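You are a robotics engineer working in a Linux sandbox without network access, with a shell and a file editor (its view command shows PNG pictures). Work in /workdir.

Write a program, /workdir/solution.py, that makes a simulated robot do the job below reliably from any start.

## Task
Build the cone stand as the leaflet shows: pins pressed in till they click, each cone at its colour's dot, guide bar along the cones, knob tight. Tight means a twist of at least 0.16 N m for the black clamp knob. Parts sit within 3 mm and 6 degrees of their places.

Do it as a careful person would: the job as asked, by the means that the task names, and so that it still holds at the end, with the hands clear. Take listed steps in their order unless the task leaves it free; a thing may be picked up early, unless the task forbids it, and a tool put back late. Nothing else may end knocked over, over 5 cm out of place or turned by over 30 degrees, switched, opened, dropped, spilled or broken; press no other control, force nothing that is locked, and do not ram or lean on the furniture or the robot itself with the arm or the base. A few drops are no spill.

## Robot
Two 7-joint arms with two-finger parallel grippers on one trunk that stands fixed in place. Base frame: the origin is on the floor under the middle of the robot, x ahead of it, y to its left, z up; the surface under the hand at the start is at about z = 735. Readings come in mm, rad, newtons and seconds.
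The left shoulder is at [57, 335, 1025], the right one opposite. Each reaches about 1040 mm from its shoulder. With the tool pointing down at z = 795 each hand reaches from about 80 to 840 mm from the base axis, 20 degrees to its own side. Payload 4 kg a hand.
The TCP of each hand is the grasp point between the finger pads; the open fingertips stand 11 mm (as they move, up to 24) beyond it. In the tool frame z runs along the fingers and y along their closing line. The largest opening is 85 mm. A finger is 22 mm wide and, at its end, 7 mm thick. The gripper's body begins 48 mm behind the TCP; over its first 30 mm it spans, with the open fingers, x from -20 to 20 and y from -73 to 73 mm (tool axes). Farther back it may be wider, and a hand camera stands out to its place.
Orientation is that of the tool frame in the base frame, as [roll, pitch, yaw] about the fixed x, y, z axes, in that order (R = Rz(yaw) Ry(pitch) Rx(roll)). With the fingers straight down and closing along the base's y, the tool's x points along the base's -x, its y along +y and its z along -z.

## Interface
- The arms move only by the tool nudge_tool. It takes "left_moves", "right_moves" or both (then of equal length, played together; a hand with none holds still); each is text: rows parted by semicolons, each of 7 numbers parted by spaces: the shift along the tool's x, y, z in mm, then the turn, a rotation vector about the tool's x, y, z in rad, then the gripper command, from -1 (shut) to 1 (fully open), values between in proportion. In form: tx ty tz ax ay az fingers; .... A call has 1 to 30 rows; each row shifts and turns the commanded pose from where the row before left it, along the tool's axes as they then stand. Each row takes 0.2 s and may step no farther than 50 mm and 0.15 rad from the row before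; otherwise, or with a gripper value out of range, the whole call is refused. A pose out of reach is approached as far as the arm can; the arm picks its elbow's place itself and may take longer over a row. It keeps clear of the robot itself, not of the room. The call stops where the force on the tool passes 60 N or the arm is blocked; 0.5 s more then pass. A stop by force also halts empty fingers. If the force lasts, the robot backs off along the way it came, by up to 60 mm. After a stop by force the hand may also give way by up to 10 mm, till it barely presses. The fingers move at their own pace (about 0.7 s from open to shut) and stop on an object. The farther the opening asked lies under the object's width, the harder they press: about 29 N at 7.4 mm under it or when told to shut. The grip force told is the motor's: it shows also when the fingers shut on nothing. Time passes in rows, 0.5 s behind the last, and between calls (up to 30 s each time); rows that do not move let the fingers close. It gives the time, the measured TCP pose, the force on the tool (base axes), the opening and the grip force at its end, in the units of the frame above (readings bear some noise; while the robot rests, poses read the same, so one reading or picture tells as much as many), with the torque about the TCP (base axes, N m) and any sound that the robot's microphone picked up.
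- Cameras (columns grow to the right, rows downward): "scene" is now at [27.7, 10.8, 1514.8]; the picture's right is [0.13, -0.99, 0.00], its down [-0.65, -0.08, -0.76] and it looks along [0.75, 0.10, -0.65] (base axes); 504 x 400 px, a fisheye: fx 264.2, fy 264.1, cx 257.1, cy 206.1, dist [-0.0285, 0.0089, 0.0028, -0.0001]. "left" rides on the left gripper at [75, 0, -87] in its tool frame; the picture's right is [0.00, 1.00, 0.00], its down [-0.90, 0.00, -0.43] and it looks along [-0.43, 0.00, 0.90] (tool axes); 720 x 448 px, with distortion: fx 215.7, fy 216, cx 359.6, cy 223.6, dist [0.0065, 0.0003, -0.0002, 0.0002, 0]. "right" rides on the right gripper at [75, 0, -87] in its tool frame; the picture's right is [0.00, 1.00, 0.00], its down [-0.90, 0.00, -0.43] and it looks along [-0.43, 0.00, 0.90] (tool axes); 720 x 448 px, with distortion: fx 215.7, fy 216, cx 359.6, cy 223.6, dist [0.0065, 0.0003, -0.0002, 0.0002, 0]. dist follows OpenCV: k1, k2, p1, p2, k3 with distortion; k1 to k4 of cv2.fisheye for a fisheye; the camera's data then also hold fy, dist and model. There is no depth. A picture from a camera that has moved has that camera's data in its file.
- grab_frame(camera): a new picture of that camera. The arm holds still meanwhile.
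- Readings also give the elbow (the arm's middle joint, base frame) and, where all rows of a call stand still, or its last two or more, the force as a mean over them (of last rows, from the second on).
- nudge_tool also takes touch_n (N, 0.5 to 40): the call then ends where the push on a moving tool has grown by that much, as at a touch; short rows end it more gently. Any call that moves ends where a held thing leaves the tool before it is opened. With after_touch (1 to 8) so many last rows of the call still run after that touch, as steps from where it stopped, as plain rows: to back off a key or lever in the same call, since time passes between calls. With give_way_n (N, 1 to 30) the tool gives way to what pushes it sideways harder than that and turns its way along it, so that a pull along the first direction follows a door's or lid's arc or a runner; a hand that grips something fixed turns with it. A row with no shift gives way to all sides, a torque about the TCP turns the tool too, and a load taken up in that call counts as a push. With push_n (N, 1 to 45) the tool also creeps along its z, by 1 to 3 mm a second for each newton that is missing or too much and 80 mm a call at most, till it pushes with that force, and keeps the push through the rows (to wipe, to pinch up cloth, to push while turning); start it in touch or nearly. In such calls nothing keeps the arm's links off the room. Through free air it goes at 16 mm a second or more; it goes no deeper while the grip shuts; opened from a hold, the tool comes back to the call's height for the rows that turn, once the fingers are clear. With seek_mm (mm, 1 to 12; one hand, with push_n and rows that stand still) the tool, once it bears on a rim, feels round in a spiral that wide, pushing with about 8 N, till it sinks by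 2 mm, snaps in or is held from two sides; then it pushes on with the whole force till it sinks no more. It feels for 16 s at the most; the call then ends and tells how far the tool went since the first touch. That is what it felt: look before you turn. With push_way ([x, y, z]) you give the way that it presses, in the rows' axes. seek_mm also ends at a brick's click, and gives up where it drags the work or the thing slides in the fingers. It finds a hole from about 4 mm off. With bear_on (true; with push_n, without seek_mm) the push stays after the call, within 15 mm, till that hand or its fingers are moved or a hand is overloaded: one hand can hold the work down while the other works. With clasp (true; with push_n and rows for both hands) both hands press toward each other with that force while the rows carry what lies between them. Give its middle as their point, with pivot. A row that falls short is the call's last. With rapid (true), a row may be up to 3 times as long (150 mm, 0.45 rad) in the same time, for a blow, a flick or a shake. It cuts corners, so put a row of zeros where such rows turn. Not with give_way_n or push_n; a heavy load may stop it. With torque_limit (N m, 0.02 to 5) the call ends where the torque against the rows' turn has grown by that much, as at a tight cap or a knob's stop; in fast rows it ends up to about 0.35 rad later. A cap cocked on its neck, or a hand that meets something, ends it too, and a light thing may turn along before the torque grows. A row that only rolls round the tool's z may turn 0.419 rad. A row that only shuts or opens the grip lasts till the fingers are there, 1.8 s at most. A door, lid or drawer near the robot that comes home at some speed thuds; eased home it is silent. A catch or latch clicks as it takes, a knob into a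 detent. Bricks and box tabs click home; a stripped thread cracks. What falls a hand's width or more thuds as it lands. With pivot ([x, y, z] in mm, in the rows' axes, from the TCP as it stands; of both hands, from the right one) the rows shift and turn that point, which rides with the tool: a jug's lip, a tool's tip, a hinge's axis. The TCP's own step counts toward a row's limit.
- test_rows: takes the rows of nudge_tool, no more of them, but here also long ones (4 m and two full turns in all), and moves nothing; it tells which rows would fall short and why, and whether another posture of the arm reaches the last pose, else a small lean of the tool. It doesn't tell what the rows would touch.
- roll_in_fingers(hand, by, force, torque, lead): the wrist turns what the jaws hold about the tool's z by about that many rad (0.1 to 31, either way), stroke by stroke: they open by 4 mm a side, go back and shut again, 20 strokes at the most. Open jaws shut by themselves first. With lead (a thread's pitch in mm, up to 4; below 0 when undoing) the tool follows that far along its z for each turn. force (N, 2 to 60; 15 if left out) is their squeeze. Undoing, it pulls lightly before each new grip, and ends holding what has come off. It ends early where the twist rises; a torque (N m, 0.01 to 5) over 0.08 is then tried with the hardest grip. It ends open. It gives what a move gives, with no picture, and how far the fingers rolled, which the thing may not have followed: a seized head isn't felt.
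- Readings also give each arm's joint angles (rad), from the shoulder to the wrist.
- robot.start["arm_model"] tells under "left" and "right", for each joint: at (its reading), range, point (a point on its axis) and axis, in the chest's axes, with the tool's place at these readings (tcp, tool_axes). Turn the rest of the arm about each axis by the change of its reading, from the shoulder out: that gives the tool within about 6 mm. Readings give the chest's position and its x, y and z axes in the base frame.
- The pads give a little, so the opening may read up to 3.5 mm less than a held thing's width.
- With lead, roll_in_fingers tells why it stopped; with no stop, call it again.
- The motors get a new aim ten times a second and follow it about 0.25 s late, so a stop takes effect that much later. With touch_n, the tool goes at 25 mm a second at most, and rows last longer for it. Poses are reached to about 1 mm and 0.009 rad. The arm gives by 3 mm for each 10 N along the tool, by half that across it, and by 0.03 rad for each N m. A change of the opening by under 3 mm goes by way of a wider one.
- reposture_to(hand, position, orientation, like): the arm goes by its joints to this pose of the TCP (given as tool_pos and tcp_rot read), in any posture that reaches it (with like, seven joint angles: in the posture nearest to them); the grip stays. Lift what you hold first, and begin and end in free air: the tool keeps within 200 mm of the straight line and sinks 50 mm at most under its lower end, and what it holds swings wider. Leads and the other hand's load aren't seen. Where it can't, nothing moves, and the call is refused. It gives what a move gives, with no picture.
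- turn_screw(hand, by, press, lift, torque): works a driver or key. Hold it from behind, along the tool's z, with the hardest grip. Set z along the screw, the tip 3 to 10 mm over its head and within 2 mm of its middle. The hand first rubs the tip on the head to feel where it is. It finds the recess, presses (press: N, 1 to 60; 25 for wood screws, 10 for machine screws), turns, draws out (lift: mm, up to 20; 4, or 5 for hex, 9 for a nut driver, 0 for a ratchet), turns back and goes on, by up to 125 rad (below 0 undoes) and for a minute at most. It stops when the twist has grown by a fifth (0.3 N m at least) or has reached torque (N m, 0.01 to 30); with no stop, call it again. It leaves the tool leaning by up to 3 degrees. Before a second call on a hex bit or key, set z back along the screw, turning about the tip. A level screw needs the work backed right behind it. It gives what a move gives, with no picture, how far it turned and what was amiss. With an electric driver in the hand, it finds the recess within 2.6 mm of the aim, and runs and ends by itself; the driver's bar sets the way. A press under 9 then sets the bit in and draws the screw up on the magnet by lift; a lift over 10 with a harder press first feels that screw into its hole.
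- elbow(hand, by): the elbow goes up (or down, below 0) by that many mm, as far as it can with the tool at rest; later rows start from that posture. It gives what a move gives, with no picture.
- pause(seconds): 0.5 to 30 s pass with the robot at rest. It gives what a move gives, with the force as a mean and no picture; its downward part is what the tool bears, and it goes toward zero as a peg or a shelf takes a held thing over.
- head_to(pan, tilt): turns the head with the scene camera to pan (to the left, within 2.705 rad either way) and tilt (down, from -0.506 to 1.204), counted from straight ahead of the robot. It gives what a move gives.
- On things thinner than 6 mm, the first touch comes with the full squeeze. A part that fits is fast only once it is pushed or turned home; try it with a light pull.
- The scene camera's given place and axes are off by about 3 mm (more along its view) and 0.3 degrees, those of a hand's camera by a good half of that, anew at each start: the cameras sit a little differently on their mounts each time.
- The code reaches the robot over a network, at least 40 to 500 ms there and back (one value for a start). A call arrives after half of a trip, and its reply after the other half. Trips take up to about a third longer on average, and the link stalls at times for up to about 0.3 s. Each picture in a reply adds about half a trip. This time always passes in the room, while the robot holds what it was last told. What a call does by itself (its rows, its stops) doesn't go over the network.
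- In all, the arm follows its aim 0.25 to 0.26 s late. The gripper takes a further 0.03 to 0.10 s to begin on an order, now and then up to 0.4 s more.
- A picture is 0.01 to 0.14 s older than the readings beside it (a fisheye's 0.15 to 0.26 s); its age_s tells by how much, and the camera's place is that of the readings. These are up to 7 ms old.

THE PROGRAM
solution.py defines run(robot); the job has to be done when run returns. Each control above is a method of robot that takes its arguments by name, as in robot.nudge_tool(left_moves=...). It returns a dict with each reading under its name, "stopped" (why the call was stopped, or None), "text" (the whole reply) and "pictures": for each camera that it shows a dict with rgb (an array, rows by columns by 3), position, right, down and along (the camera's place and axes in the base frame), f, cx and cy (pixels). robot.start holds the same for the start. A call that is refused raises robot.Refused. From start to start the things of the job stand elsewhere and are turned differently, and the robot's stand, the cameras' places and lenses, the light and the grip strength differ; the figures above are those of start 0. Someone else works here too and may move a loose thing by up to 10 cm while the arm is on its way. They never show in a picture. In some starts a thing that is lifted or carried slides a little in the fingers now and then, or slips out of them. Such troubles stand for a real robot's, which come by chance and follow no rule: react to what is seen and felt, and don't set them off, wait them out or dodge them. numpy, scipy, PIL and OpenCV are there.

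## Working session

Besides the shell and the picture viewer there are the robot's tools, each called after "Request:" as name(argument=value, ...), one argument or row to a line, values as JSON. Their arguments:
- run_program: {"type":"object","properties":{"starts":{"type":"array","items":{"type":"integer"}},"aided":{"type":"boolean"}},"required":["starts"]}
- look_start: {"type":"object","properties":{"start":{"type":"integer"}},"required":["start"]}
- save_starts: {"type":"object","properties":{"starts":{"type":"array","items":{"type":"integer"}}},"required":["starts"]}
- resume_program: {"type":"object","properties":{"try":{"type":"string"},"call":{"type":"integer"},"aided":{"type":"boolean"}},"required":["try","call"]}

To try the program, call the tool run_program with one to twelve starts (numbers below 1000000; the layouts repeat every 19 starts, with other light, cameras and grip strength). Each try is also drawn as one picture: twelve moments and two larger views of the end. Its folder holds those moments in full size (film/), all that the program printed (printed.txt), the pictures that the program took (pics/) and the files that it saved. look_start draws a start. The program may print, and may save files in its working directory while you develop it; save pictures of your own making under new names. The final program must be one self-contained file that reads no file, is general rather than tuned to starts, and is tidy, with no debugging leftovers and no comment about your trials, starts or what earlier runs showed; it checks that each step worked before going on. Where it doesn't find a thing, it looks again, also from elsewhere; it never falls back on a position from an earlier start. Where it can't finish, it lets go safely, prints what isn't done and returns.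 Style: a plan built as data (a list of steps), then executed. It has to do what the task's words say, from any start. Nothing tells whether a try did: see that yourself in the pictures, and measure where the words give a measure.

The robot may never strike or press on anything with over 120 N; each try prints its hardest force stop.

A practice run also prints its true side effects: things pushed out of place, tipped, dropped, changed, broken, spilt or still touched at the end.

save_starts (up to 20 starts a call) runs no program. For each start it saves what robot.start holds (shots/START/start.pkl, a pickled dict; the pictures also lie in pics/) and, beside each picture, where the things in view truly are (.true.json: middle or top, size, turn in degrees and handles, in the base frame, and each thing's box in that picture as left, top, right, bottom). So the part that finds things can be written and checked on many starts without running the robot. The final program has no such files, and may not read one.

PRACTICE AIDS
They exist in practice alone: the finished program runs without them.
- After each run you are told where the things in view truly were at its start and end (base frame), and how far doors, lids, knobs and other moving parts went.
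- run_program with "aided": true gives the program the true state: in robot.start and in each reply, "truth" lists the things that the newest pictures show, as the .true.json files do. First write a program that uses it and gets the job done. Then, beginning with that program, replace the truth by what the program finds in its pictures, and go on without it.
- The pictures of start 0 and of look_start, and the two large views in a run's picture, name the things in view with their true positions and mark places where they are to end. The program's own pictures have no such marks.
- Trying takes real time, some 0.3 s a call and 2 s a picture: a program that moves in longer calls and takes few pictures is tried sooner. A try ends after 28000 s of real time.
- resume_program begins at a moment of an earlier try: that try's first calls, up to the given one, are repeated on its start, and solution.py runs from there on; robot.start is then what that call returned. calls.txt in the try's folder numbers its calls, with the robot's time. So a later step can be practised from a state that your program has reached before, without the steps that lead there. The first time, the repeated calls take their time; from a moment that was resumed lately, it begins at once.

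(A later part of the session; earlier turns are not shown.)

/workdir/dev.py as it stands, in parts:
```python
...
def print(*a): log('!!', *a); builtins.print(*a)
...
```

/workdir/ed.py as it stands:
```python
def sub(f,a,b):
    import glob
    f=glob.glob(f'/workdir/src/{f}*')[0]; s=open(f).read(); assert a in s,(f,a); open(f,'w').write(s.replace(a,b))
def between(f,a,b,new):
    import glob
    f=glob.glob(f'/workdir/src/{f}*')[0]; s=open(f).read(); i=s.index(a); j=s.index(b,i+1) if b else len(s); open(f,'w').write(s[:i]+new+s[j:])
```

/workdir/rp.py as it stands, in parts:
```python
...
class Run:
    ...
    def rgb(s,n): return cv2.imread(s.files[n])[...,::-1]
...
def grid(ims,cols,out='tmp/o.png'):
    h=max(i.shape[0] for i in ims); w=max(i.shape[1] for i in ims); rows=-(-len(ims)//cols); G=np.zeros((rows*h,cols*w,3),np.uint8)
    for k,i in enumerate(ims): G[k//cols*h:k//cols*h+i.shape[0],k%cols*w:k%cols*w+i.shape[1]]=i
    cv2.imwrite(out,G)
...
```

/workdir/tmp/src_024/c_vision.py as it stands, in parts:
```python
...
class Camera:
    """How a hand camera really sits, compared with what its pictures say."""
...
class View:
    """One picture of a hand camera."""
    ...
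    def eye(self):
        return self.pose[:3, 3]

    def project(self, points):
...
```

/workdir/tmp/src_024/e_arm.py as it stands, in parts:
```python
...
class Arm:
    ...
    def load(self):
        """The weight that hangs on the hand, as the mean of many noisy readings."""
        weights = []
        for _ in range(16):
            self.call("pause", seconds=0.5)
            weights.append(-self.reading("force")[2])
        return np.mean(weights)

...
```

View /workdir/tmp/o.png

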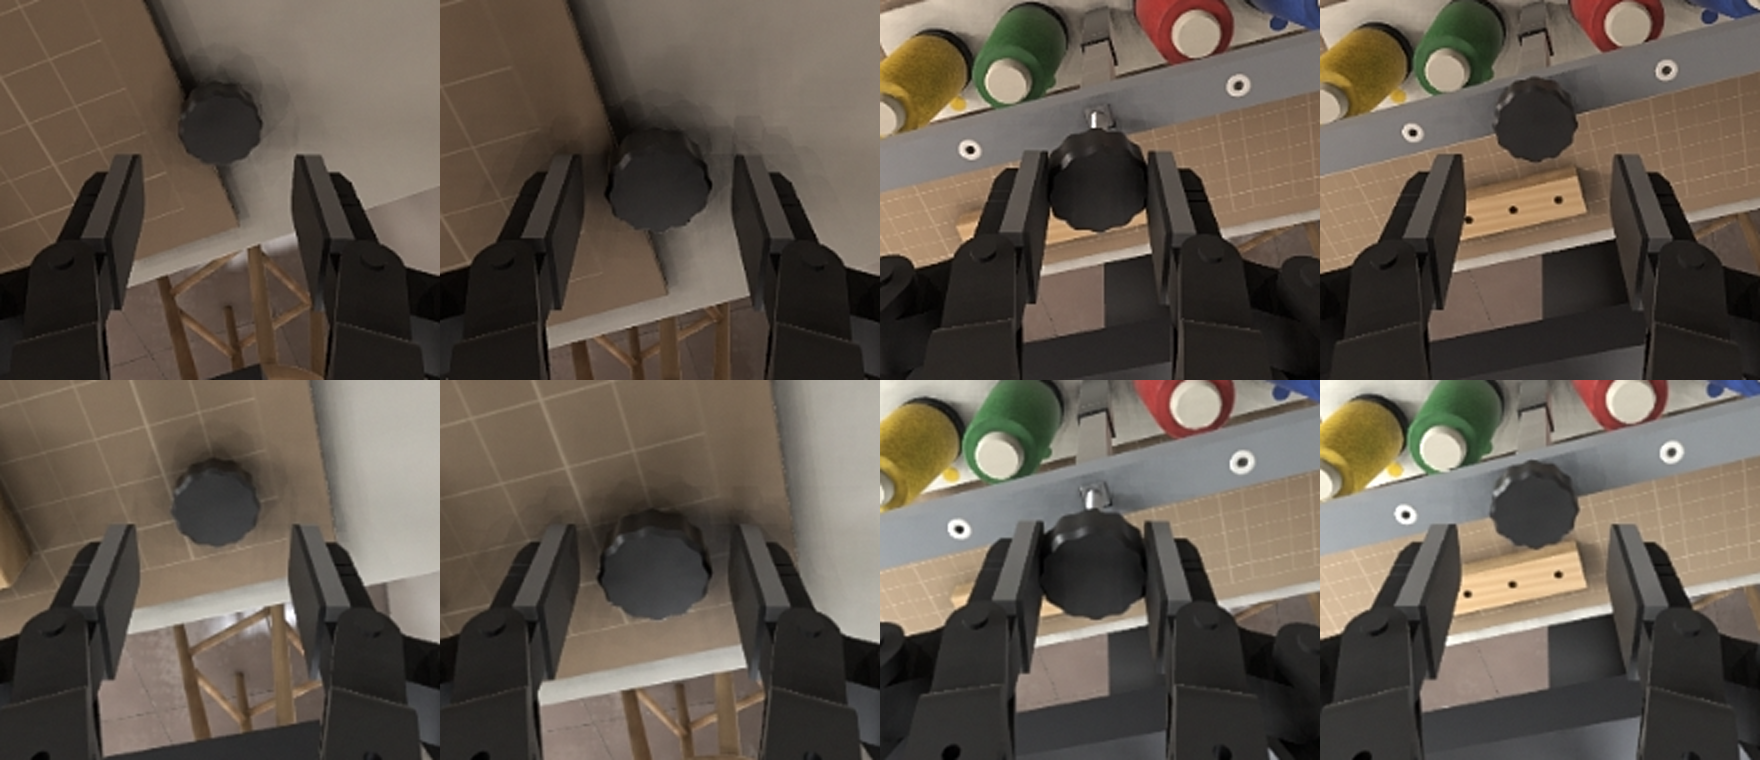

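Request:
run_program(
  starts=[235,236,239,241,245,247,251,263],
)

```text
start 235: the program ran to its end; ended at 1395 s after 502 calls; force stops 0; side effects: none; picture: runs/025_start235/film.png
truly, at the start (base frame, mm): cone stand base middle [540.0, 40.0, 751.0], turned -90.0 degrees; grey felt pad middle [517.0, 315.0, 747.0], turned -88.0 degrees; white cone insert middle [287.0, 23.0, 756.0], turned 77.0 degrees; yellow overlock cone middle [575.0, -282.0, 789.0], turned -75.0 degrees; grey felt pad middle [368.0, 332.0, 747.0], turned 51.0 degrees; white cone insert middle [287.0, -270.0, 756.0], turned 97.0 degrees; green overlock cone middle [511.0, 473.0, 789.0], turned -26.0 degrees; grey felt pad middle [675.0, -211.0, 744.0], turned 91.0 degrees; white cone insert middle [641.0, 89.0, 758.0], turned 89.0 degrees; red overlock cone middle [600.0, -474.0, 759.0], turned -3.0 degrees; grey felt pad middle [344.0, -88.0, 747.0], turned 30.0 degrees; white cone insert middle [521.0, 388.0, 758.0], turned -114.0 degrees; blue overlock cone middle [653.0, 348.0, 789.0], turned -147.0 degrees; black lower mast middle [365.0, -252.0, 804.0], turned -90.0 degrees; silver upper mast middle [365.0, -198.0, 806.0], turned -90.0 degrees; thread guide bar middle [440.0, 40.0, 747.0], turned -90.0 degrees
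truly, at the end (base frame, mm): cone stand base middle [540.0, 40.0, 751.0], turned -90.0 degrees; grey felt pad middle [540.0, 175.0, 767.0], turned -88.0 degrees; yellow overlock cone middle [540.0, 175.0, 821.0], turned -75.0 degrees; grey felt pad middle [540.0, 95.0, 767.0], turned 6.0 degrees; green overlock cone middle [540.0, 96.0, 821.0], turned -86.0 degrees; grey felt pad middle [540.0, -95.0, 767.0], turned 114.0 degrees; red overlock cone middle [540.0, -15.0, 821.0], turned 146.0 degrees; grey felt pad middle [540.0, -15.0, 767.0], turned 30.0 degrees; blue overlock cone middle [540.0, -95.0, 821.0], turned 167.0 degrees; black lower mast middle [540.0, 40.0, 802.0], turned -2.0 degrees; silver upper mast middle [540.0, 40.0, 899.0], turned -88.0 degrees; thread guide bar middle [540.0, 40.0, 937.0], turned -91.0 degrees; black clamp knob middle [540.0, 40.0, 952.0], turned -128.0 degrees; mast holder middle [365.0, -225.0, 752.0], turned -90.0 degrees
The cone stand is built.

start 236: the program ran to its end; ended at 2829 s after 763 calls; force stops 0; side effects: none; picture: runs/025_start236/film.png
truly, at the start (base frame, mm): cone stand base middle [540.0, 40.0, 751.0], turned -90.0 degrees; grey felt pad middle [570.0, 502.0, 744.0], turned -15.0 degrees; white cone insert middle [646.0, -90.0, 758.0], turned 51.0 degrees; yellow overlock cone middle [571.0, -196.0, 789.0], turned -61.0 degrees; grey felt pad middle [656.0, 400.0, 747.0], turned -6.0 degrees; white cone insert middle [302.0, -204.0, 758.0], turned 77.0 degrees; green overlock cone middle [494.0, 369.0, 789.0], turned 102.0 degrees; grey felt pad middle [411.0, -402.0, 747.0], turned -173.0 degrees; white cone insert middle [288.0, 377.0, 757.0], turned -136.0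 degrees; red overlock cone middle [536.0, -315.0, 789.0], turned 77.0 degrees; grey felt pad middle [669.0, -418.0, 744.0], turned -75.0 degrees; white cone insert middle [544.0, 265.0, 758.0], turned -171.0 degrees; blue overlock cone middle [728.0, 318.0, 759.0], turned -90.0 degrees; black lower mast middle [365.0, -252.0, 804.0], turned -90.0 degrees; silver upper mast middle [365.0, -198.0, 806.0], turned -90.0 degrees; thread guide bar middle [431.0, -38.0, 747.0], turned 92.0 degrees
truly, at the end (base frame, mm): cone stand base middle [540.0, 40.0, 751.0], turned -90.0 degrees; yellow overlock cone middle [541.0, 175.0, 821.0], turned -61.0 degrees; grey felt pad middle [540.0, 175.0, 767.0], turned -23.0 degrees; green overlock cone middle [540.0, 95.0, 821.0], turned 57.0 degrees; grey felt pad middle [540.0, -94.0, 767.0], turned -93.0 degrees; red overlock cone middle [540.0, -15.0, 821.0], turned 76.0 degrees; grey felt pad middle [541.0, -15.0, 767.0], turned -2.0 degrees; blue overlock cone middle [541.0, -94.0, 821.0], turned -24.0 degrees; black lower mast middle [500.0, -141.0, 788.0], turned -38.0 degrees; silver upper mast middle [365.0, -198.0, 806.0], turned -90.0 degrees; thread guide bar middle [375.0, 315.0, 747.0], turned 0.0 degrees; black clamp knob middle [305.0, -318.0, 750.0], turned 24.0 degrees; mast holder middle [365.0, -225.0, 752.0], turned -90.0 degrees
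pin at +135 mm: the pin slipped out of the right hand
pad at -55 mm: the pad has moved
black mast into the base: the lower mast slipped out of the right hand
black mast into the base: no lower mast is to be seen
black mast into the base: no lower mast is to be seen
black mast into the base: the lower mast is not where it was
black mast into the base: the lower mast is not where it was
black mast into the base: the lower mast is not where it was
black mast into the base: the lower mast is not where it was
black mast into the base: the lower mast is not where it was
Not done: black mast into the base; silver mast into the black one; guide bar onto the mast; knob onto the stud; knob tight; guide bar along the cones

start 239: the program ran to its end; ended at 1340 s after 494 calls; force stops 0; side effects: none; picture: runs/025_start239/film.png
truly, at the start (base frame, mm): cone stand base middle [498.0, 22.0, 751.0], turned -90.0 degrees; grey felt pad middle [406.0, 394.0, 747.0], turned -110.0 degrees; white cone insert middle [273.0, -120.0, 758.0], turned 5.0 degrees; yellow overlock cone middle [603.0, -279.0, 789.0], turned -3.0 degrees; grey felt pad middle [574.0, 427.0, 747.0], turned 100.0 degrees; white cone insert middle [322.0, -367.0, 758.0], turned 31.0 degrees; green overlock cone middle [534.0, 327.0, 789.0], turned -59.0 degrees; grey felt pad middle [421.0, -473.0, 741.0], turned 95.0 degrees; white cone insert middle [302.0, 498.0, 752.0], turned -151.0 degrees; red overlock cone middle [579.0, -382.0, 789.0], turned -40.0 degrees; grey felt pad middle [478.0, -360.0, 747.0], turned 174.0 degrees; white cone insert middle [598.0, 99.0, 758.0], turned -84.0 degrees; blue overlock cone middle [433.0, 274.0, 789.0], turned 46.0 degrees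; black lower mast middle [321.0, -269.0, 804.0], turned -90.0 degrees; silver upper mast middle [321.0, -215.0, 806.0], turned -90.0 degrees; thread guide bar middle [414.0, 57.0, 747.0], turned -92.0 degrees
truly, at the end (base frame, mm): cone stand base middle [498.0, 22.0, 751.0], turned -90.0 degrees; grey felt pad middle [497.0, -32.0, 767.0], turned -170.0 degrees; yellow overlock cone middle [499.0, 158.0, 821.0], turned -3.0 degrees; grey felt pad middle [499.0, 158.0, 767.0], turned 55.0 degrees; green overlock cone middle [499.0, 77.0, 821.0], turned -104.0 degrees; grey felt pad middle [499.0, 77.0, 767.0], turned 159.0 degrees; red overlock cone middle [497.0, -33.0, 821.0], turned -40.0 degrees; grey felt pad middle [497.0, -113.0, 767.0], turned 174.0 degrees; blue overlock cone middle [497.0, -113.0, 821.0], turned 16.0 degrees; black lower mast middle [498.0, 23.0, 802.0], turned -2.0 degrees; silver upper mast middle [498.0, 23.0, 899.0], turned -89.0 degrees; thread guide bar middle [498.0, 23.0, 937.0], turned -91.0 degrees; black clamp knob middle [498.0, 23.0, 952.0], turned 172.0 degrees; mast holder middle [321.0, -241.0, 752.0], turned -90.0 degrees
The cone stand is built.

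start 241: the program ran to its end; ended at 1846 s after 615 calls; force stops 0; side effects: none; picture: runs/025_start241/film.png
truly, at the start (base frame, mm): cone stand base middle [490.0, 140.0, 751.0], turned -90.0 degrees; grey felt pad middle [617.0, 527.0, 745.0], turned -139.0 degrees; white cone insert middle [434.0, -180.0, 758.0], turned -2.0 degrees; yellow overlock cone middle [537.0, -176.0, 789.0], turned -143.0 degrees; grey felt pad middle [480.0, 383.0, 747.0], turned -66.0 degrees; white cone insert middle [411.0, -86.0, 758.0], turned -65.0 degrees; green overlock cone middle [409.0, 542.0, 789.0], turned 47.0 degrees; grey felt pad middle [315.0, -289.0, 747.0], turned 86.0 degrees; white cone insert middle [511.0, 561.0, 758.0], turned 34.0 degrees; red overlock cone middle [492.0, -376.0, 783.0], turned 148.0 degrees; grey felt pad middle [587.0, 95.0, 747.0], turned 103.0 degrees; white cone insert middle [290.0, 597.0, 755.0], turned -15.0 degrees; blue overlock cone middle [583.0, 421.0, 789.0], turned -52.0 degrees; black lower mast middle [315.0, -152.0, 804.0], turned -90.0 degrees; silver upper mast middle [315.0, -98.0, 806.0], turned -90.0 degrees; thread guide bar middle [390.0, 140.0, 747.0], turned -90.0 degrees
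truly, at the end (base frame, mm): cone stand base middle [490.0, 140.0, 751.0], turned -90.0 degrees; grey felt pad middle [490.0, 275.0, 767.0], turned 171.0 degrees; yellow overlock cone middle [491.0, 275.0, 821.0], turned -143.0 degrees; grey felt pad middle [490.0, 85.0, 767.0], turned -65.0 degrees; green overlock cone middle [490.0, 196.0, 821.0], turned -28.0 degrees; grey felt pad middle [490.0, 195.0, 767.0], turned 117.0 degrees; red overlock cone middle [490.0, 85.0, 821.0], turned 147.0 degrees; grey felt pad middle [490.0, 5.0, 767.0], turned 88.0 degrees; blue overlock cone middle [490.0, 5.0, 821.0], turned -112.0 degrees; black lower mast middle [490.0, 140.0, 802.0], turned -1.0 degrees; silver upper mast middle [490.0, 140.0, 899.0], turned -87.0 degrees; thread guide bar middle [490.0, 140.0, 937.0], turned -90.0 degrees; black clamp knob middle [490.0, 140.0, 952.0], turned 131.0 degrees; mast holder middle [315.0, -125.0, 752.0], turned -90.0 degrees
The cone stand is built.

start 245: the program ran to its end; ended at 1298 s after 449 calls; force stops 0; side effects: none; picture: runs/025_start245/film.png
truly, at the start (base frame, mm): cone stand base middle [501.0, 55.0, 751.0], turned -90.0 degrees; grey felt pad middle [373.0, 479.0, 747.0], turned -109.0 degrees; white cone insert middle [349.0, -16.0, 758.0], turned 13.0 degrees; yellow overlock cone middle [584.0, -180.0, 789.0], turned 92.0 degrees; grey felt pad middle [389.0, 311.0, 747.0], turned -20.0 degrees; white cone insert middle [264.0, 28.0, 758.0], turned 73.0 degrees; green overlock cone middle [495.0, 466.0, 789.0], turned -137.0 degrees; grey felt pad middle [336.0, -400.0, 745.0], turned 71.0 degrees; white cone insert middle [591.0, 282.0, 758.0], turned -5.0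 degrees; red overlock cone middle [552.0, -364.0, 789.0], turned 43.0 degrees; grey felt pad middle [430.0, -168.0, 747.0], turned 176.0 degrees; white cone insert middle [584.0, 203.0, 758.0], turned -18.0 degrees; blue overlock cone middle [490.0, 325.0, 789.0], turned 175.0 degrees; black lower mast middle [324.0, -236.0, 804.0], turned -90.0 degrees; silver upper mast middle [324.0, -182.0, 806.0], turned -90.0 degrees; thread guide bar middle [401.0, 56.0, 747.0], turned -90.0 degrees
truly, at the end (base frame, mm): cone stand base middle [501.0, 55.0, 751.0], turned -90.0 degrees; grey felt pad middle [501.0, 190.0, 767.0], turned -109.0 degrees; yellow overlock cone middle [502.0, 190.0, 821.0], turned 92.0 degrees; grey felt pad middle [500.0, 1.0, 767.0], turned -20.0 degrees; green overlock cone middle [501.0, 110.0, 821.0], turned 163.0 degrees; grey felt pad middle [500.0, 111.0, 767.0], turned 74.0 degrees; red overlock cone middle [501.0, 1.0, 821.0], turned 43.0 degrees; grey felt pad middle [500.0, -80.0, 767.0], turned 176.0 degrees; blue overlock cone middle [500.0, -81.0, 821.0], turned 129.0 degrees; black lower mast middle [501.0, 55.0, 802.0], turned -1.0 degrees; silver upper mast middle [501.0, 55.0, 899.0], turned -87.0 degrees; thread guide bar middle [501.0, 56.0, 937.0], turned -89.0 degrees; black clamp knob middle [501.0, 55.0, 952.0], turned -6.0 degrees; mast holder middle [324.0, -209.0, 752.0], turned -90.0 degrees
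The cone stand is built.

start 247: the program ran to its end; ended at 1517 s after 563 calls; force stops 0; side effects: none; picture: runs/025_start247/film.png
truly, at the start (base frame, mm): cone stand base middle [640.0, -110.0, 751.0], turned -90.0 degrees; grey felt pad middle [480.0, 254.0, 747.0], turned -54.0 degrees; white cone insert middle [487.0, -194.0, 758.0], turned 6.0 degrees; yellow overlock cone middle [648.0, -354.0, 789.0], turned 112.0 degrees; grey felt pad middle [568.0, 384.0, 741.0], turned -3.0 degrees; white cone insert middle [412.0, -247.0, 758.0], turned -132.0 degrees; green overlock cone middle [769.0, 266.0, 787.0], turned 123.0 degrees; grey felt pad middle [486.0, -263.0, 747.0], turned -153.0 degrees; white cone insert middle [584.0, 186.0, 758.0], turned -156.0 degrees; red overlock cone middle [698.0, -479.0, 789.0], turned -37.0 degrees; grey felt pad middle [564.0, -602.0, 741.0], turned 140.0 degrees; white cone insert middle [754.0, 347.0, 755.0], turned 31.0 degrees; blue overlock cone middle [721.0, 134.0, 789.0], turned 80.0 degrees; black lower mast middle [465.0, -402.0, 804.0], turned -90.0 degrees; silver upper mast middle [465.0, -348.0, 806.0], turned -90.0 degrees; thread guide bar middle [561.0, -91.0, 747.0], turned -91.0 degrees
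truly, at the end (base frame, mm): cone stand base middle [640.0, -110.0, 751.0], turned -90.0 degrees; grey felt pad middle [640.0, 25.0, 767.0], turned -69.0 degrees; yellow overlock cone middle [641.0, 25.0, 821.0], turned 112.0 degrees; grey felt pad middle [641.0, -55.0, 767.0], turned -54.0 degrees; green overlock cone middle [640.0, -54.0, 821.0], turned 153.0 degrees; red overlock cone middle [641.0, -165.0, 821.0], turned -36.0 degrees; grey felt pad middle [640.0, -165.0, 767.0], turned -146.0 degrees; blue overlock cone middle [640.0, -244.0, 821.0], turned 80.0 degrees; black lower mast middle [640.0, -110.0, 802.0], turned -1.0 degrees; silver upper mast middle [640.0, -110.0, 899.0], turned -87.0 degrees; thread guide bar middle [640.0, -110.0, 937.0], turned 89.0 degrees; black clamp knob middle [640.0, -110.0, 952.0], turned 111.0 degrees; mast holder middle [465.0, -374.0, 752.0], turned -90.0 degrees
insert at +135 mm: the insert slipped out of the right hand
red cone at its dot: the red cone slipped out of the right hand
guide bar onto the mast: the bar slipped out of the right hand
guide bar onto the mast: the bar can't be gripped as it seems to lie
The cone stand is built.

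start 251: the program ran to its end; ended at 1281 s after 476 calls; force stops 0; side effects: none; picture: runs/025_start251/film.png
truly, at the start (base frame, mm): cone stand base middle [640.0, -110.0, 751.0], turned -90.0 degrees; grey felt pad middle [471.0, 173.0, 747.0], turned -148.0 degrees; white cone insert middle [403.0, -288.0, 758.0], turned 85.0 degrees; yellow overlock cone middle [591.0, -358.0, 789.0], turned 175.0 degrees; grey felt pad middle [570.0, 401.0, 741.0], turned 71.0 degrees; white cone insert middle [565.0, -426.0, 758.0], turned 58.0 degrees; green overlock cone middle [663.0, 403.0, 760.0], turned 170.0 degrees; grey felt pad middle [489.0, -498.0, 747.0], turned -89.0 degrees; white cone insert middle [750.0, 138.0, 758.0], turned 18.0 degrees; red overlock cone middle [701.0, -546.0, 789.0], turned 48.0 degrees; grey felt pad middle [758.0, -346.0, 746.0], turned 37.0 degrees; white cone insert middle [434.0, 402.0, 752.0], turned 70.0 degrees; blue overlock cone middle [664.0, 125.0, 789.0], turned -105.0 degrees; black lower mast middle [465.0, -402.0, 804.0], turned -90.0 degrees; silver upper mast middle [465.0, -348.0, 806.0], turned -90.0 degrees; thread guide bar middle [540.0, -110.0, 747.0], turned -90.0 degrees
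truly, at the end (base frame, mm): cone stand base middle [640.0, -110.0, 751.0], turned -90.0 degrees; grey felt pad middle [640.0, 26.0, 767.0], turned -179.0 degrees; yellow overlock cone middle [641.0, 25.0, 821.0], turned 175.0 degrees; grey felt pad middle [641.0, -55.0, 767.0], turned 27.0 degrees; white cone insert middle [641.0, -245.0, 790.0], turned 58.0 degrees; green overlock cone middle [640.0, -55.0, 821.0], turned -177.0 degrees; grey felt pad middle [640.0, -165.0, 767.0], turned -29.0 degrees; red overlock cone middle [641.0, -164.0, 821.0], turned 48.0 degrees; grey felt pad middle [640.0, -245.0, 767.0], turned 64.0 degrees; blue overlock cone middle [641.0, -245.0, 821.0], turned -105.0 degrees; black lower mast middle [640.0, -110.0, 802.0], turned 0.0 degrees; silver upper mast middle [640.0, -110.0, 899.0], turned -86.0 degrees; thread guide bar middle [640.0, -110.0, 937.0], turned -90.0 degrees; cone pin middle [640.0, -245.0, 786.0], turned -89.0 degrees; black clamp knob middle [640.0, -110.0, 952.0], turned -34.0 degrees; mast holder middle [465.0, -375.0, 752.0], turned -90.0 degrees
The cone stand is built.

start 263: the program ran to its end; ended at 1371 s after 525 calls; force stops 0; side effects: none; picture: runs/025_start263/film.png
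truly, at the start (base frame, mm): cone stand base middle [590.0, -60.0, 751.0], turned -90.0 degrees; grey felt pad middle [404.0, 206.0, 747.0], turned 91.0 degrees; white cone insert middle [687.0, 20.0, 758.0], turned -153.0 degrees; yellow overlock cone middle [604.0, -347.0, 789.0], turned 85.0 degrees; grey felt pad middle [560.0, 362.0, 747.0], turned -123.0 degrees; white cone insert middle [692.0, -229.0, 758.0], turned -65.0 degrees; green overlock cone middle [657.0, 332.0, 789.0], turned -89.0 degrees; grey felt pad middle [382.0, -520.0, 744.0], turned -86.0 degrees; white cone insert middle [690.0, 130.0, 758.0], turned 149.0 degrees; red overlock cone middle [599.0, -573.0, 760.0], turned 159.0 degrees; grey felt pad middle [694.0, -476.0, 747.0], turned -114.0 degrees; white cone insert middle [628.0, 240.0, 758.0], turned -109.0 degrees; blue overlock cone middle [534.0, 183.0, 789.0], turned -165.0 degrees; black lower mast middle [415.0, -352.0, 804.0], turned -90.0 degrees; silver upper mast middle [415.0, -298.0, 806.0], turned -90.0 degrees; thread guide bar middle [513.0, -77.0, 747.0], turned 88.0 degrees
truly, at the end (base frame, mm): cone stand base middle [590.0, -60.0, 751.0], turned -90.0 degrees; grey felt pad middle [591.0, -115.0, 767.0], turned 61.0 degrees; yellow overlock cone middle [591.0, 75.0, 821.0], turned 85.0 degrees; grey felt pad middle [590.0, 76.0, 767.0], turned -121.0 degrees; green overlock cone middle [589.0, -4.0, 821.0], turned -134.0 degrees; grey felt pad middle [590.0, -5.0, 767.0], turned -79.0 degrees; red overlock cone middle [591.0, -114.0, 821.0], turned 1.0 degrees; grey felt pad middle [590.0, -195.0, 767.0], turned -70.0 degrees; blue overlock cone middle [590.0, -195.0, 821.0], turned -165.0 degrees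; black lower mast middle [590.0, -60.0, 802.0], turned -2.0 degrees; silver upper mast middle [590.0, -60.0, 899.0], turned -88.0 degrees; thread guide bar middle [590.0, -59.0, 937.0], turned -91.0 degrees; black clamp knob middle [590.0, -60.0, 952.0], turned 30.0 degrees; mast holder middle [415.0, -325.0, 752.0], turned -90.0 degrees
The cone stand is built.
```

```bash
cd /workdir && python - <<'EOF'
import cv2,glob,json,numpy as np
ims=[]
for d in sorted(glob.glob('/workdir/runs/025_*')):
    f=sorted(glob.glob(d+'/pics/*.png'))[-1]; im=cv2.imread(f)[0:330,130:590].copy(); cv2.putText(im,d[-3:],(3,16),0,.6,(0,0,255),2); ims.append(im)
cv2.imwrite('/workdir/tmp/o2.png',np.vstack([np.hstack(ims[:4]),np.hstack(ims[4:])]))
F=sorted(glob.glob('/workdir/runs/025_start236/pics/*.png')); print(len(F), F[-1]); print(open(F[-1][:-3]+'json').read()[:600])
ims=[]
for f in F[-12:]:
    im=cv2.resize(cv2.imread(f),None,fx=.62,fy=.62,interpolation=cv2.INTER_AREA); cv2.putText(im,f.split('/')[-1],(3,16),0,.5,(0,0,255),2); ims.append(im)
cv2.imwrite('/workdir/tmp/o.png',np.vstack([np.hstack(ims[i:i+4]) for i in (0,4,8)]))
EOF
```

```text
216 /workdir/runs/025_start236/pics/823_left.png
{"position": [703.0, 791.3, 915.2], "right": [0.073, -0.9822, 0.173], "down": [-0.9901, -0.0504, 0.1311], "along": [-0.12, -0.1808, -0.9762], "f": 215.7, "cx": 359.6, "cy": 223.6, "fy": 216.0, "dist": [0.0065, 0.0003, -0.0002, 0.0002, 0], "model": "radial", "age_s": 0.035}
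```

View /workdir/tmp/o2.png

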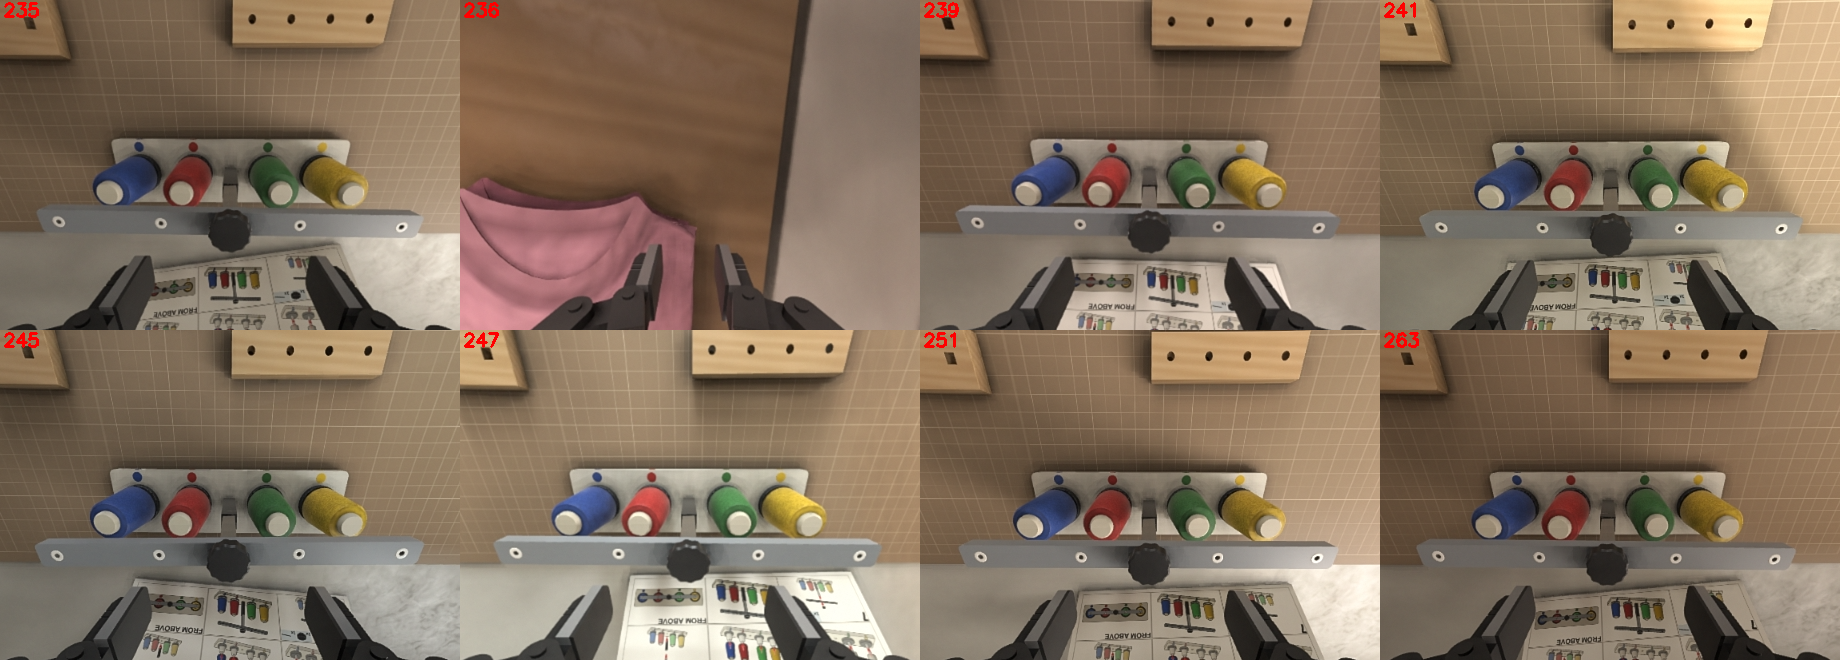

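View /workdir/tmp/o.png

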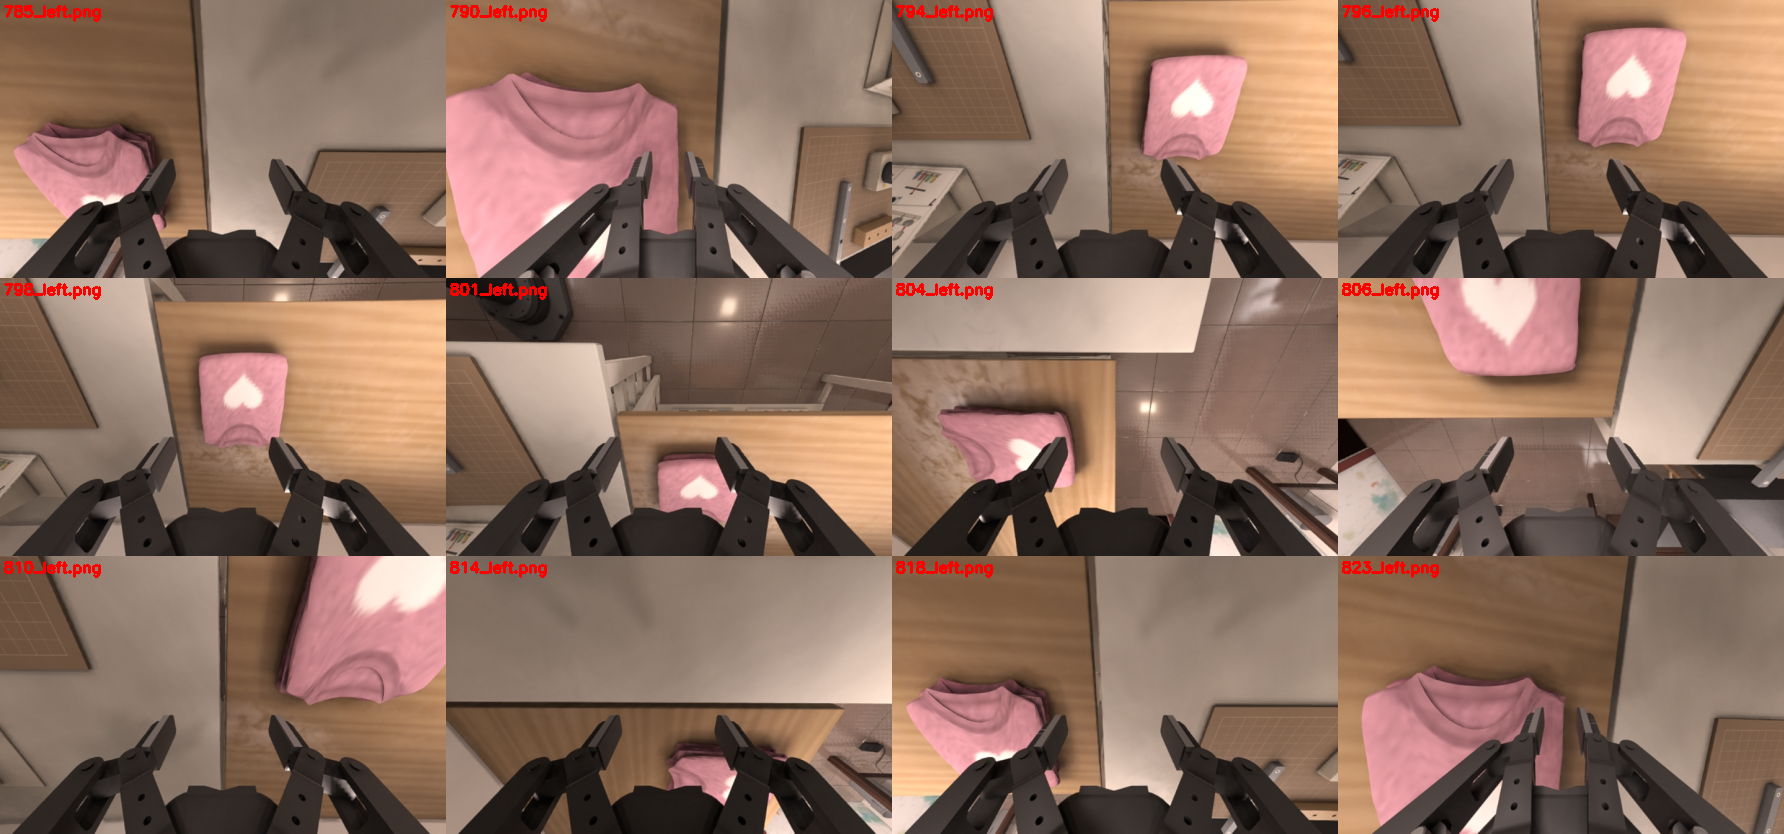

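```bash
cd /workdir && cat > tmp/e1.py <<'EOF'
exec(open('rp.py').read())
d='runs/025_start236'; F=sorted(x for x in glob.glob(d+'/pics/*.png') if '/000_' not in x)
cams={h:Camera.__new__(Camera) for h in('left','right')}
for c in cams.values(): c.offset=np.zeros(3); c.error=np.eye(4)
def view(f,op=85):
    v=View(dict(json.load(open(f[:-3]+'json')),rgb=cv2.imread(f)[...,::-1]),cams[f.split('_')[-1][:-4]],op); v.n=int(f.split('/')[-1][:3]); return v
EOF
cat tmp/e1.py - > tmp/e2.py <<'EOF'
ims=[]; M=np.array([[500,-141,788.]])
for f in F[100:]:
    v=view(f); c=v.project(M)[0]; dist=norm(v.eye-M); print(v.n,f[-9:-4],v.tool[:3,3].round().astype(int).tolist(),end=' | ')
    if v.n>470 and 70<c[0]<650 and 60<c[1]<330 and dist<420 and len(ims)<15:
        c=c.astype(int); x0,y0=c[0]-70,c[1]-60
        im=cv2.resize(v.rgb[y0:y0+120,x0:x0+140,::-1],None,fx=2.4,fy=2.4,interpolation=cv2.INTER_CUBIC); cv2.putText(im,str(v.n),(3,14),0,.5,(0,0,255),1); ims.append(im)
grid(ims,5)
EOF
python - < tmp/e2.py
```

```text
483 right [426, -94, 1001] | 485 right [556, -74, 1001] | 487 right [566, -345, 1001] | 490 right [595, -462, 1000] | 492 right [456, -463, 1001] | 494 right [426, -334, 1000] | 499 _left [426, 165, 1000] | 501 _left [555, 145, 1000] | 503 _left [565, 416, 999] | 505 _left [595, 535, 1000] | 507 _left [454, 536, 1000] | 509 _left [425, 405, 1000] | 514 right [238, -54, 899] | 516 right [273, -18, 899] | 518 right [309, -54, 899] | 520 right [448, -189, 956] | 522 right [549, -119, 955] | 524 right [448, -50, 956] | 527 right [473, -141, 879] | 531 right [509, -106, 879] | 535 right [544, -140, 879] | 538 right [425, -94, 1000] | 540 right [556, -74, 1000] | 542 right [566, -345, 1001] | 544 right [595, -462, 1001] | 546 right [456, -462, 1001] | 549 right [426, -335, 1000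] | 553 _left [425, 165, 1000] | 555 _left [555, 146, 1000] | 557 _left [565, 416, 1000] | 559 _left [594, 535, 1000] | 561 _left [455, 536, 1000] | 563 _left [425, 405, 1000] | 567 _left [517, 763, 847] | 571 _left [552, 729, 847] | 575 _left [588, 764, 847] | 579 _left [555, 761, 847] | 584 _left [590, 726, 848] | 588 _left [626, 760, 847] | 592 _left [578, 744, 868] | 596 _left [613, 710, 868] | 600 _left [638, 737, 869] | 606 right [448, -189, 956] | 608 right [548, -119, 956] | 610 right [448, -50, 955] | 612 right [471, -143, 875] | 616 right [506, -108, 875] | 620 right [541, -144, 875] | 626 right [593, -83, 904] | 629 right [544, -161, 955] | 631 right [644, -91, 955] | 633 right [544, -21, 955] | 635 right [484, -126, 919] | 637 right [520, -90, 919] | 639 right [555, -125, 919] | 643 right [471, -138, 882] | 647 right [506, -103, 882] | 651 right [541, -138, 882] | 656 _left [593, -85, 903] | 660 right [546, -149, 955] | 662 right [646, -79, 955] | 664 right [546, -10, 956] | 667 right [450, -69, 889] | 669 right [485, -34, 890] | 673 right [520, -69, 890] | 677 right [507, -137, 875] | 680 right [541, -102, 925] | 683 right [577, -137, 874] | 687 right [485, -124, 916] | 689 right [521, -89, 916] | 691 right [556, -125, 916] | 693 right [426, -94, 1001] | 695 right [556, -74, 1000] | 697 right [565, -344, 1001] | 699 right [596, -462, 1001] | 701 right [455, -462, 1000] | 703 right [426, -334, 1000] | 708 _left [425, 165, 1000] | 710 _left [555, 146, 1000] | 712 _left [565, 415, 1000] | 714 _left [595, 535, 1000] | 716 _left [455, 535, 1000] | 718 _left [425, 405, 1000] | 723 right [242, -52, 898] | 725 right [277, -18, 899] | 727 right [313, -53, 899] | 733 _left [521, 748, 847] | 737 _left [556, 713, 847] | 741 _left [591, 748, 847] | 744 _left [622, 744, 806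] | 749 _left [537, 682, 955] | 751 _left [611, 733, 955] | 753 _left [536, 820, 955] | 757 _left [356, 741, 848] | 761 _left [391, 706, 848] | 765 _left [427, 741, 849] | 768 _left [362, 732, 884] | 770 _left [397, 697, 884] | 772 _left [433, 732, 884] | 777 _left [683, 671, 847] | 781 _left [704, 629, 847] | 785 _left [697, 644, 848] | 790 _left [617, 783, 810] | 794 _left [582, 692, 955] | 796 _left [620, 720, 955] | 798 _left [552, 804, 954] | 801 _left [362, 780, 878] | 804 _left [397, 745, 878] | 806 _left [433, 780, 878] | 810 _left [678, 675, 847] | 814 _left [701, 634, 847] | 818 _left [695, 648, 847] | 823 _left [660, 770, 811] | 
```

View /workdir/tmp/o.png

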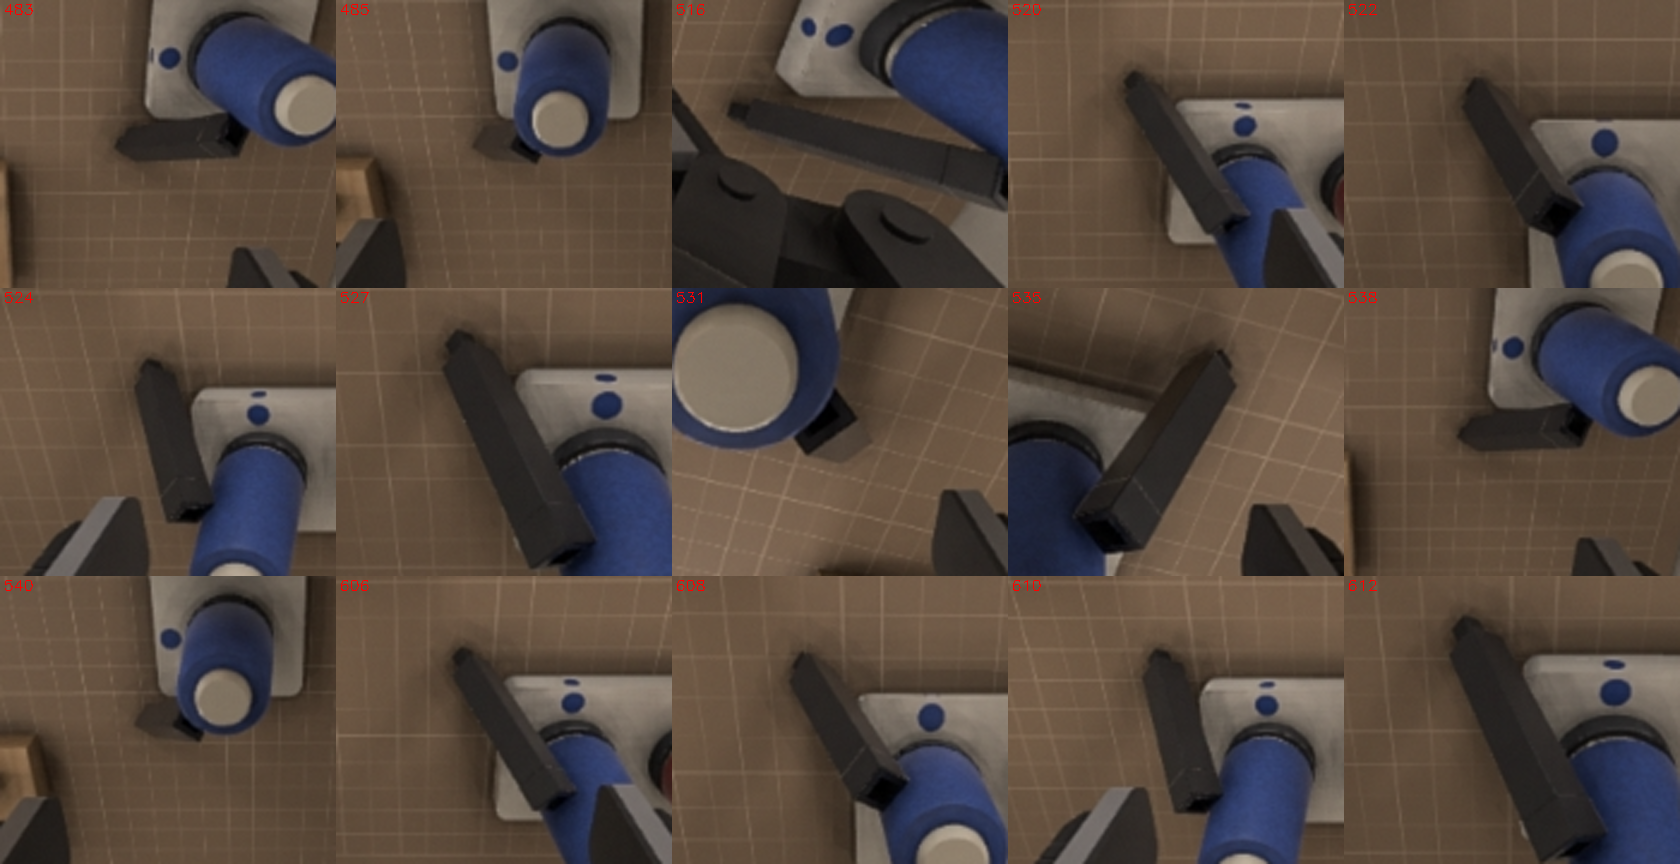

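```bash
cd /workdir; ls; cmp solution.py tmp/final_024.py && echo same; wc -l src/*; cat build.sh; cat tmp/e1.py
```

```text
__pycache__
a.py
build.sh
dev.py
ds.py
e1.py
ed.py
geo.py
lg.sh
lv.sh
lw.py
mont.py
pics
rp.py
runs
shots
solution.py
src
st.sh
start0
stats.py
t1.py
t2.py
t3.py
t4.py
t5.py
t6.py
t7.py
t8.py
tmp
up.py
xlib.py
same
  192 src/a_geometry.py
  144 src/b_parts.py
  374 src/c_vision.py
  319 src/d_scene.py
  270 src/e_arm.py
  300 src/f_planner.py
  431 src/g_fitter.py
 2030 total
#!/bin/bash
# build.sh            -> final solution.py
# build.sh dev [code] -> with recorder, plus optional extra python (e.g. 'PLAN=PLAN[:4]')
cd /workdir; cat src/[a-z]_*.py > solution.py
if [ "$1" = dev ]; then cat dev.py >> solution.py; echo "$2" >> solution.py; fi
python -m py_compile solution.py && wc -l solution.py
exec(open('rp.py').read())
d='runs/025_start236'; F=sorted(x for x in glob.glob(d+'/pics/*.png') if '/000_' not in x)
cams={h:Camera.__new__(Camera) for h in('left','right')}
for c in cams.values(): c.offset=np.zeros(3); c.error=np.eye(4)
def view(f,op=85):
    v=View(dict(json.load(open(f[:-3]+'json')),rgb=cv2.imread(f)[...,::-1]),cams[f.split('_')[-1][:-4]],op); v.n=int(f.split('/')[-1][:3]); return v
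```

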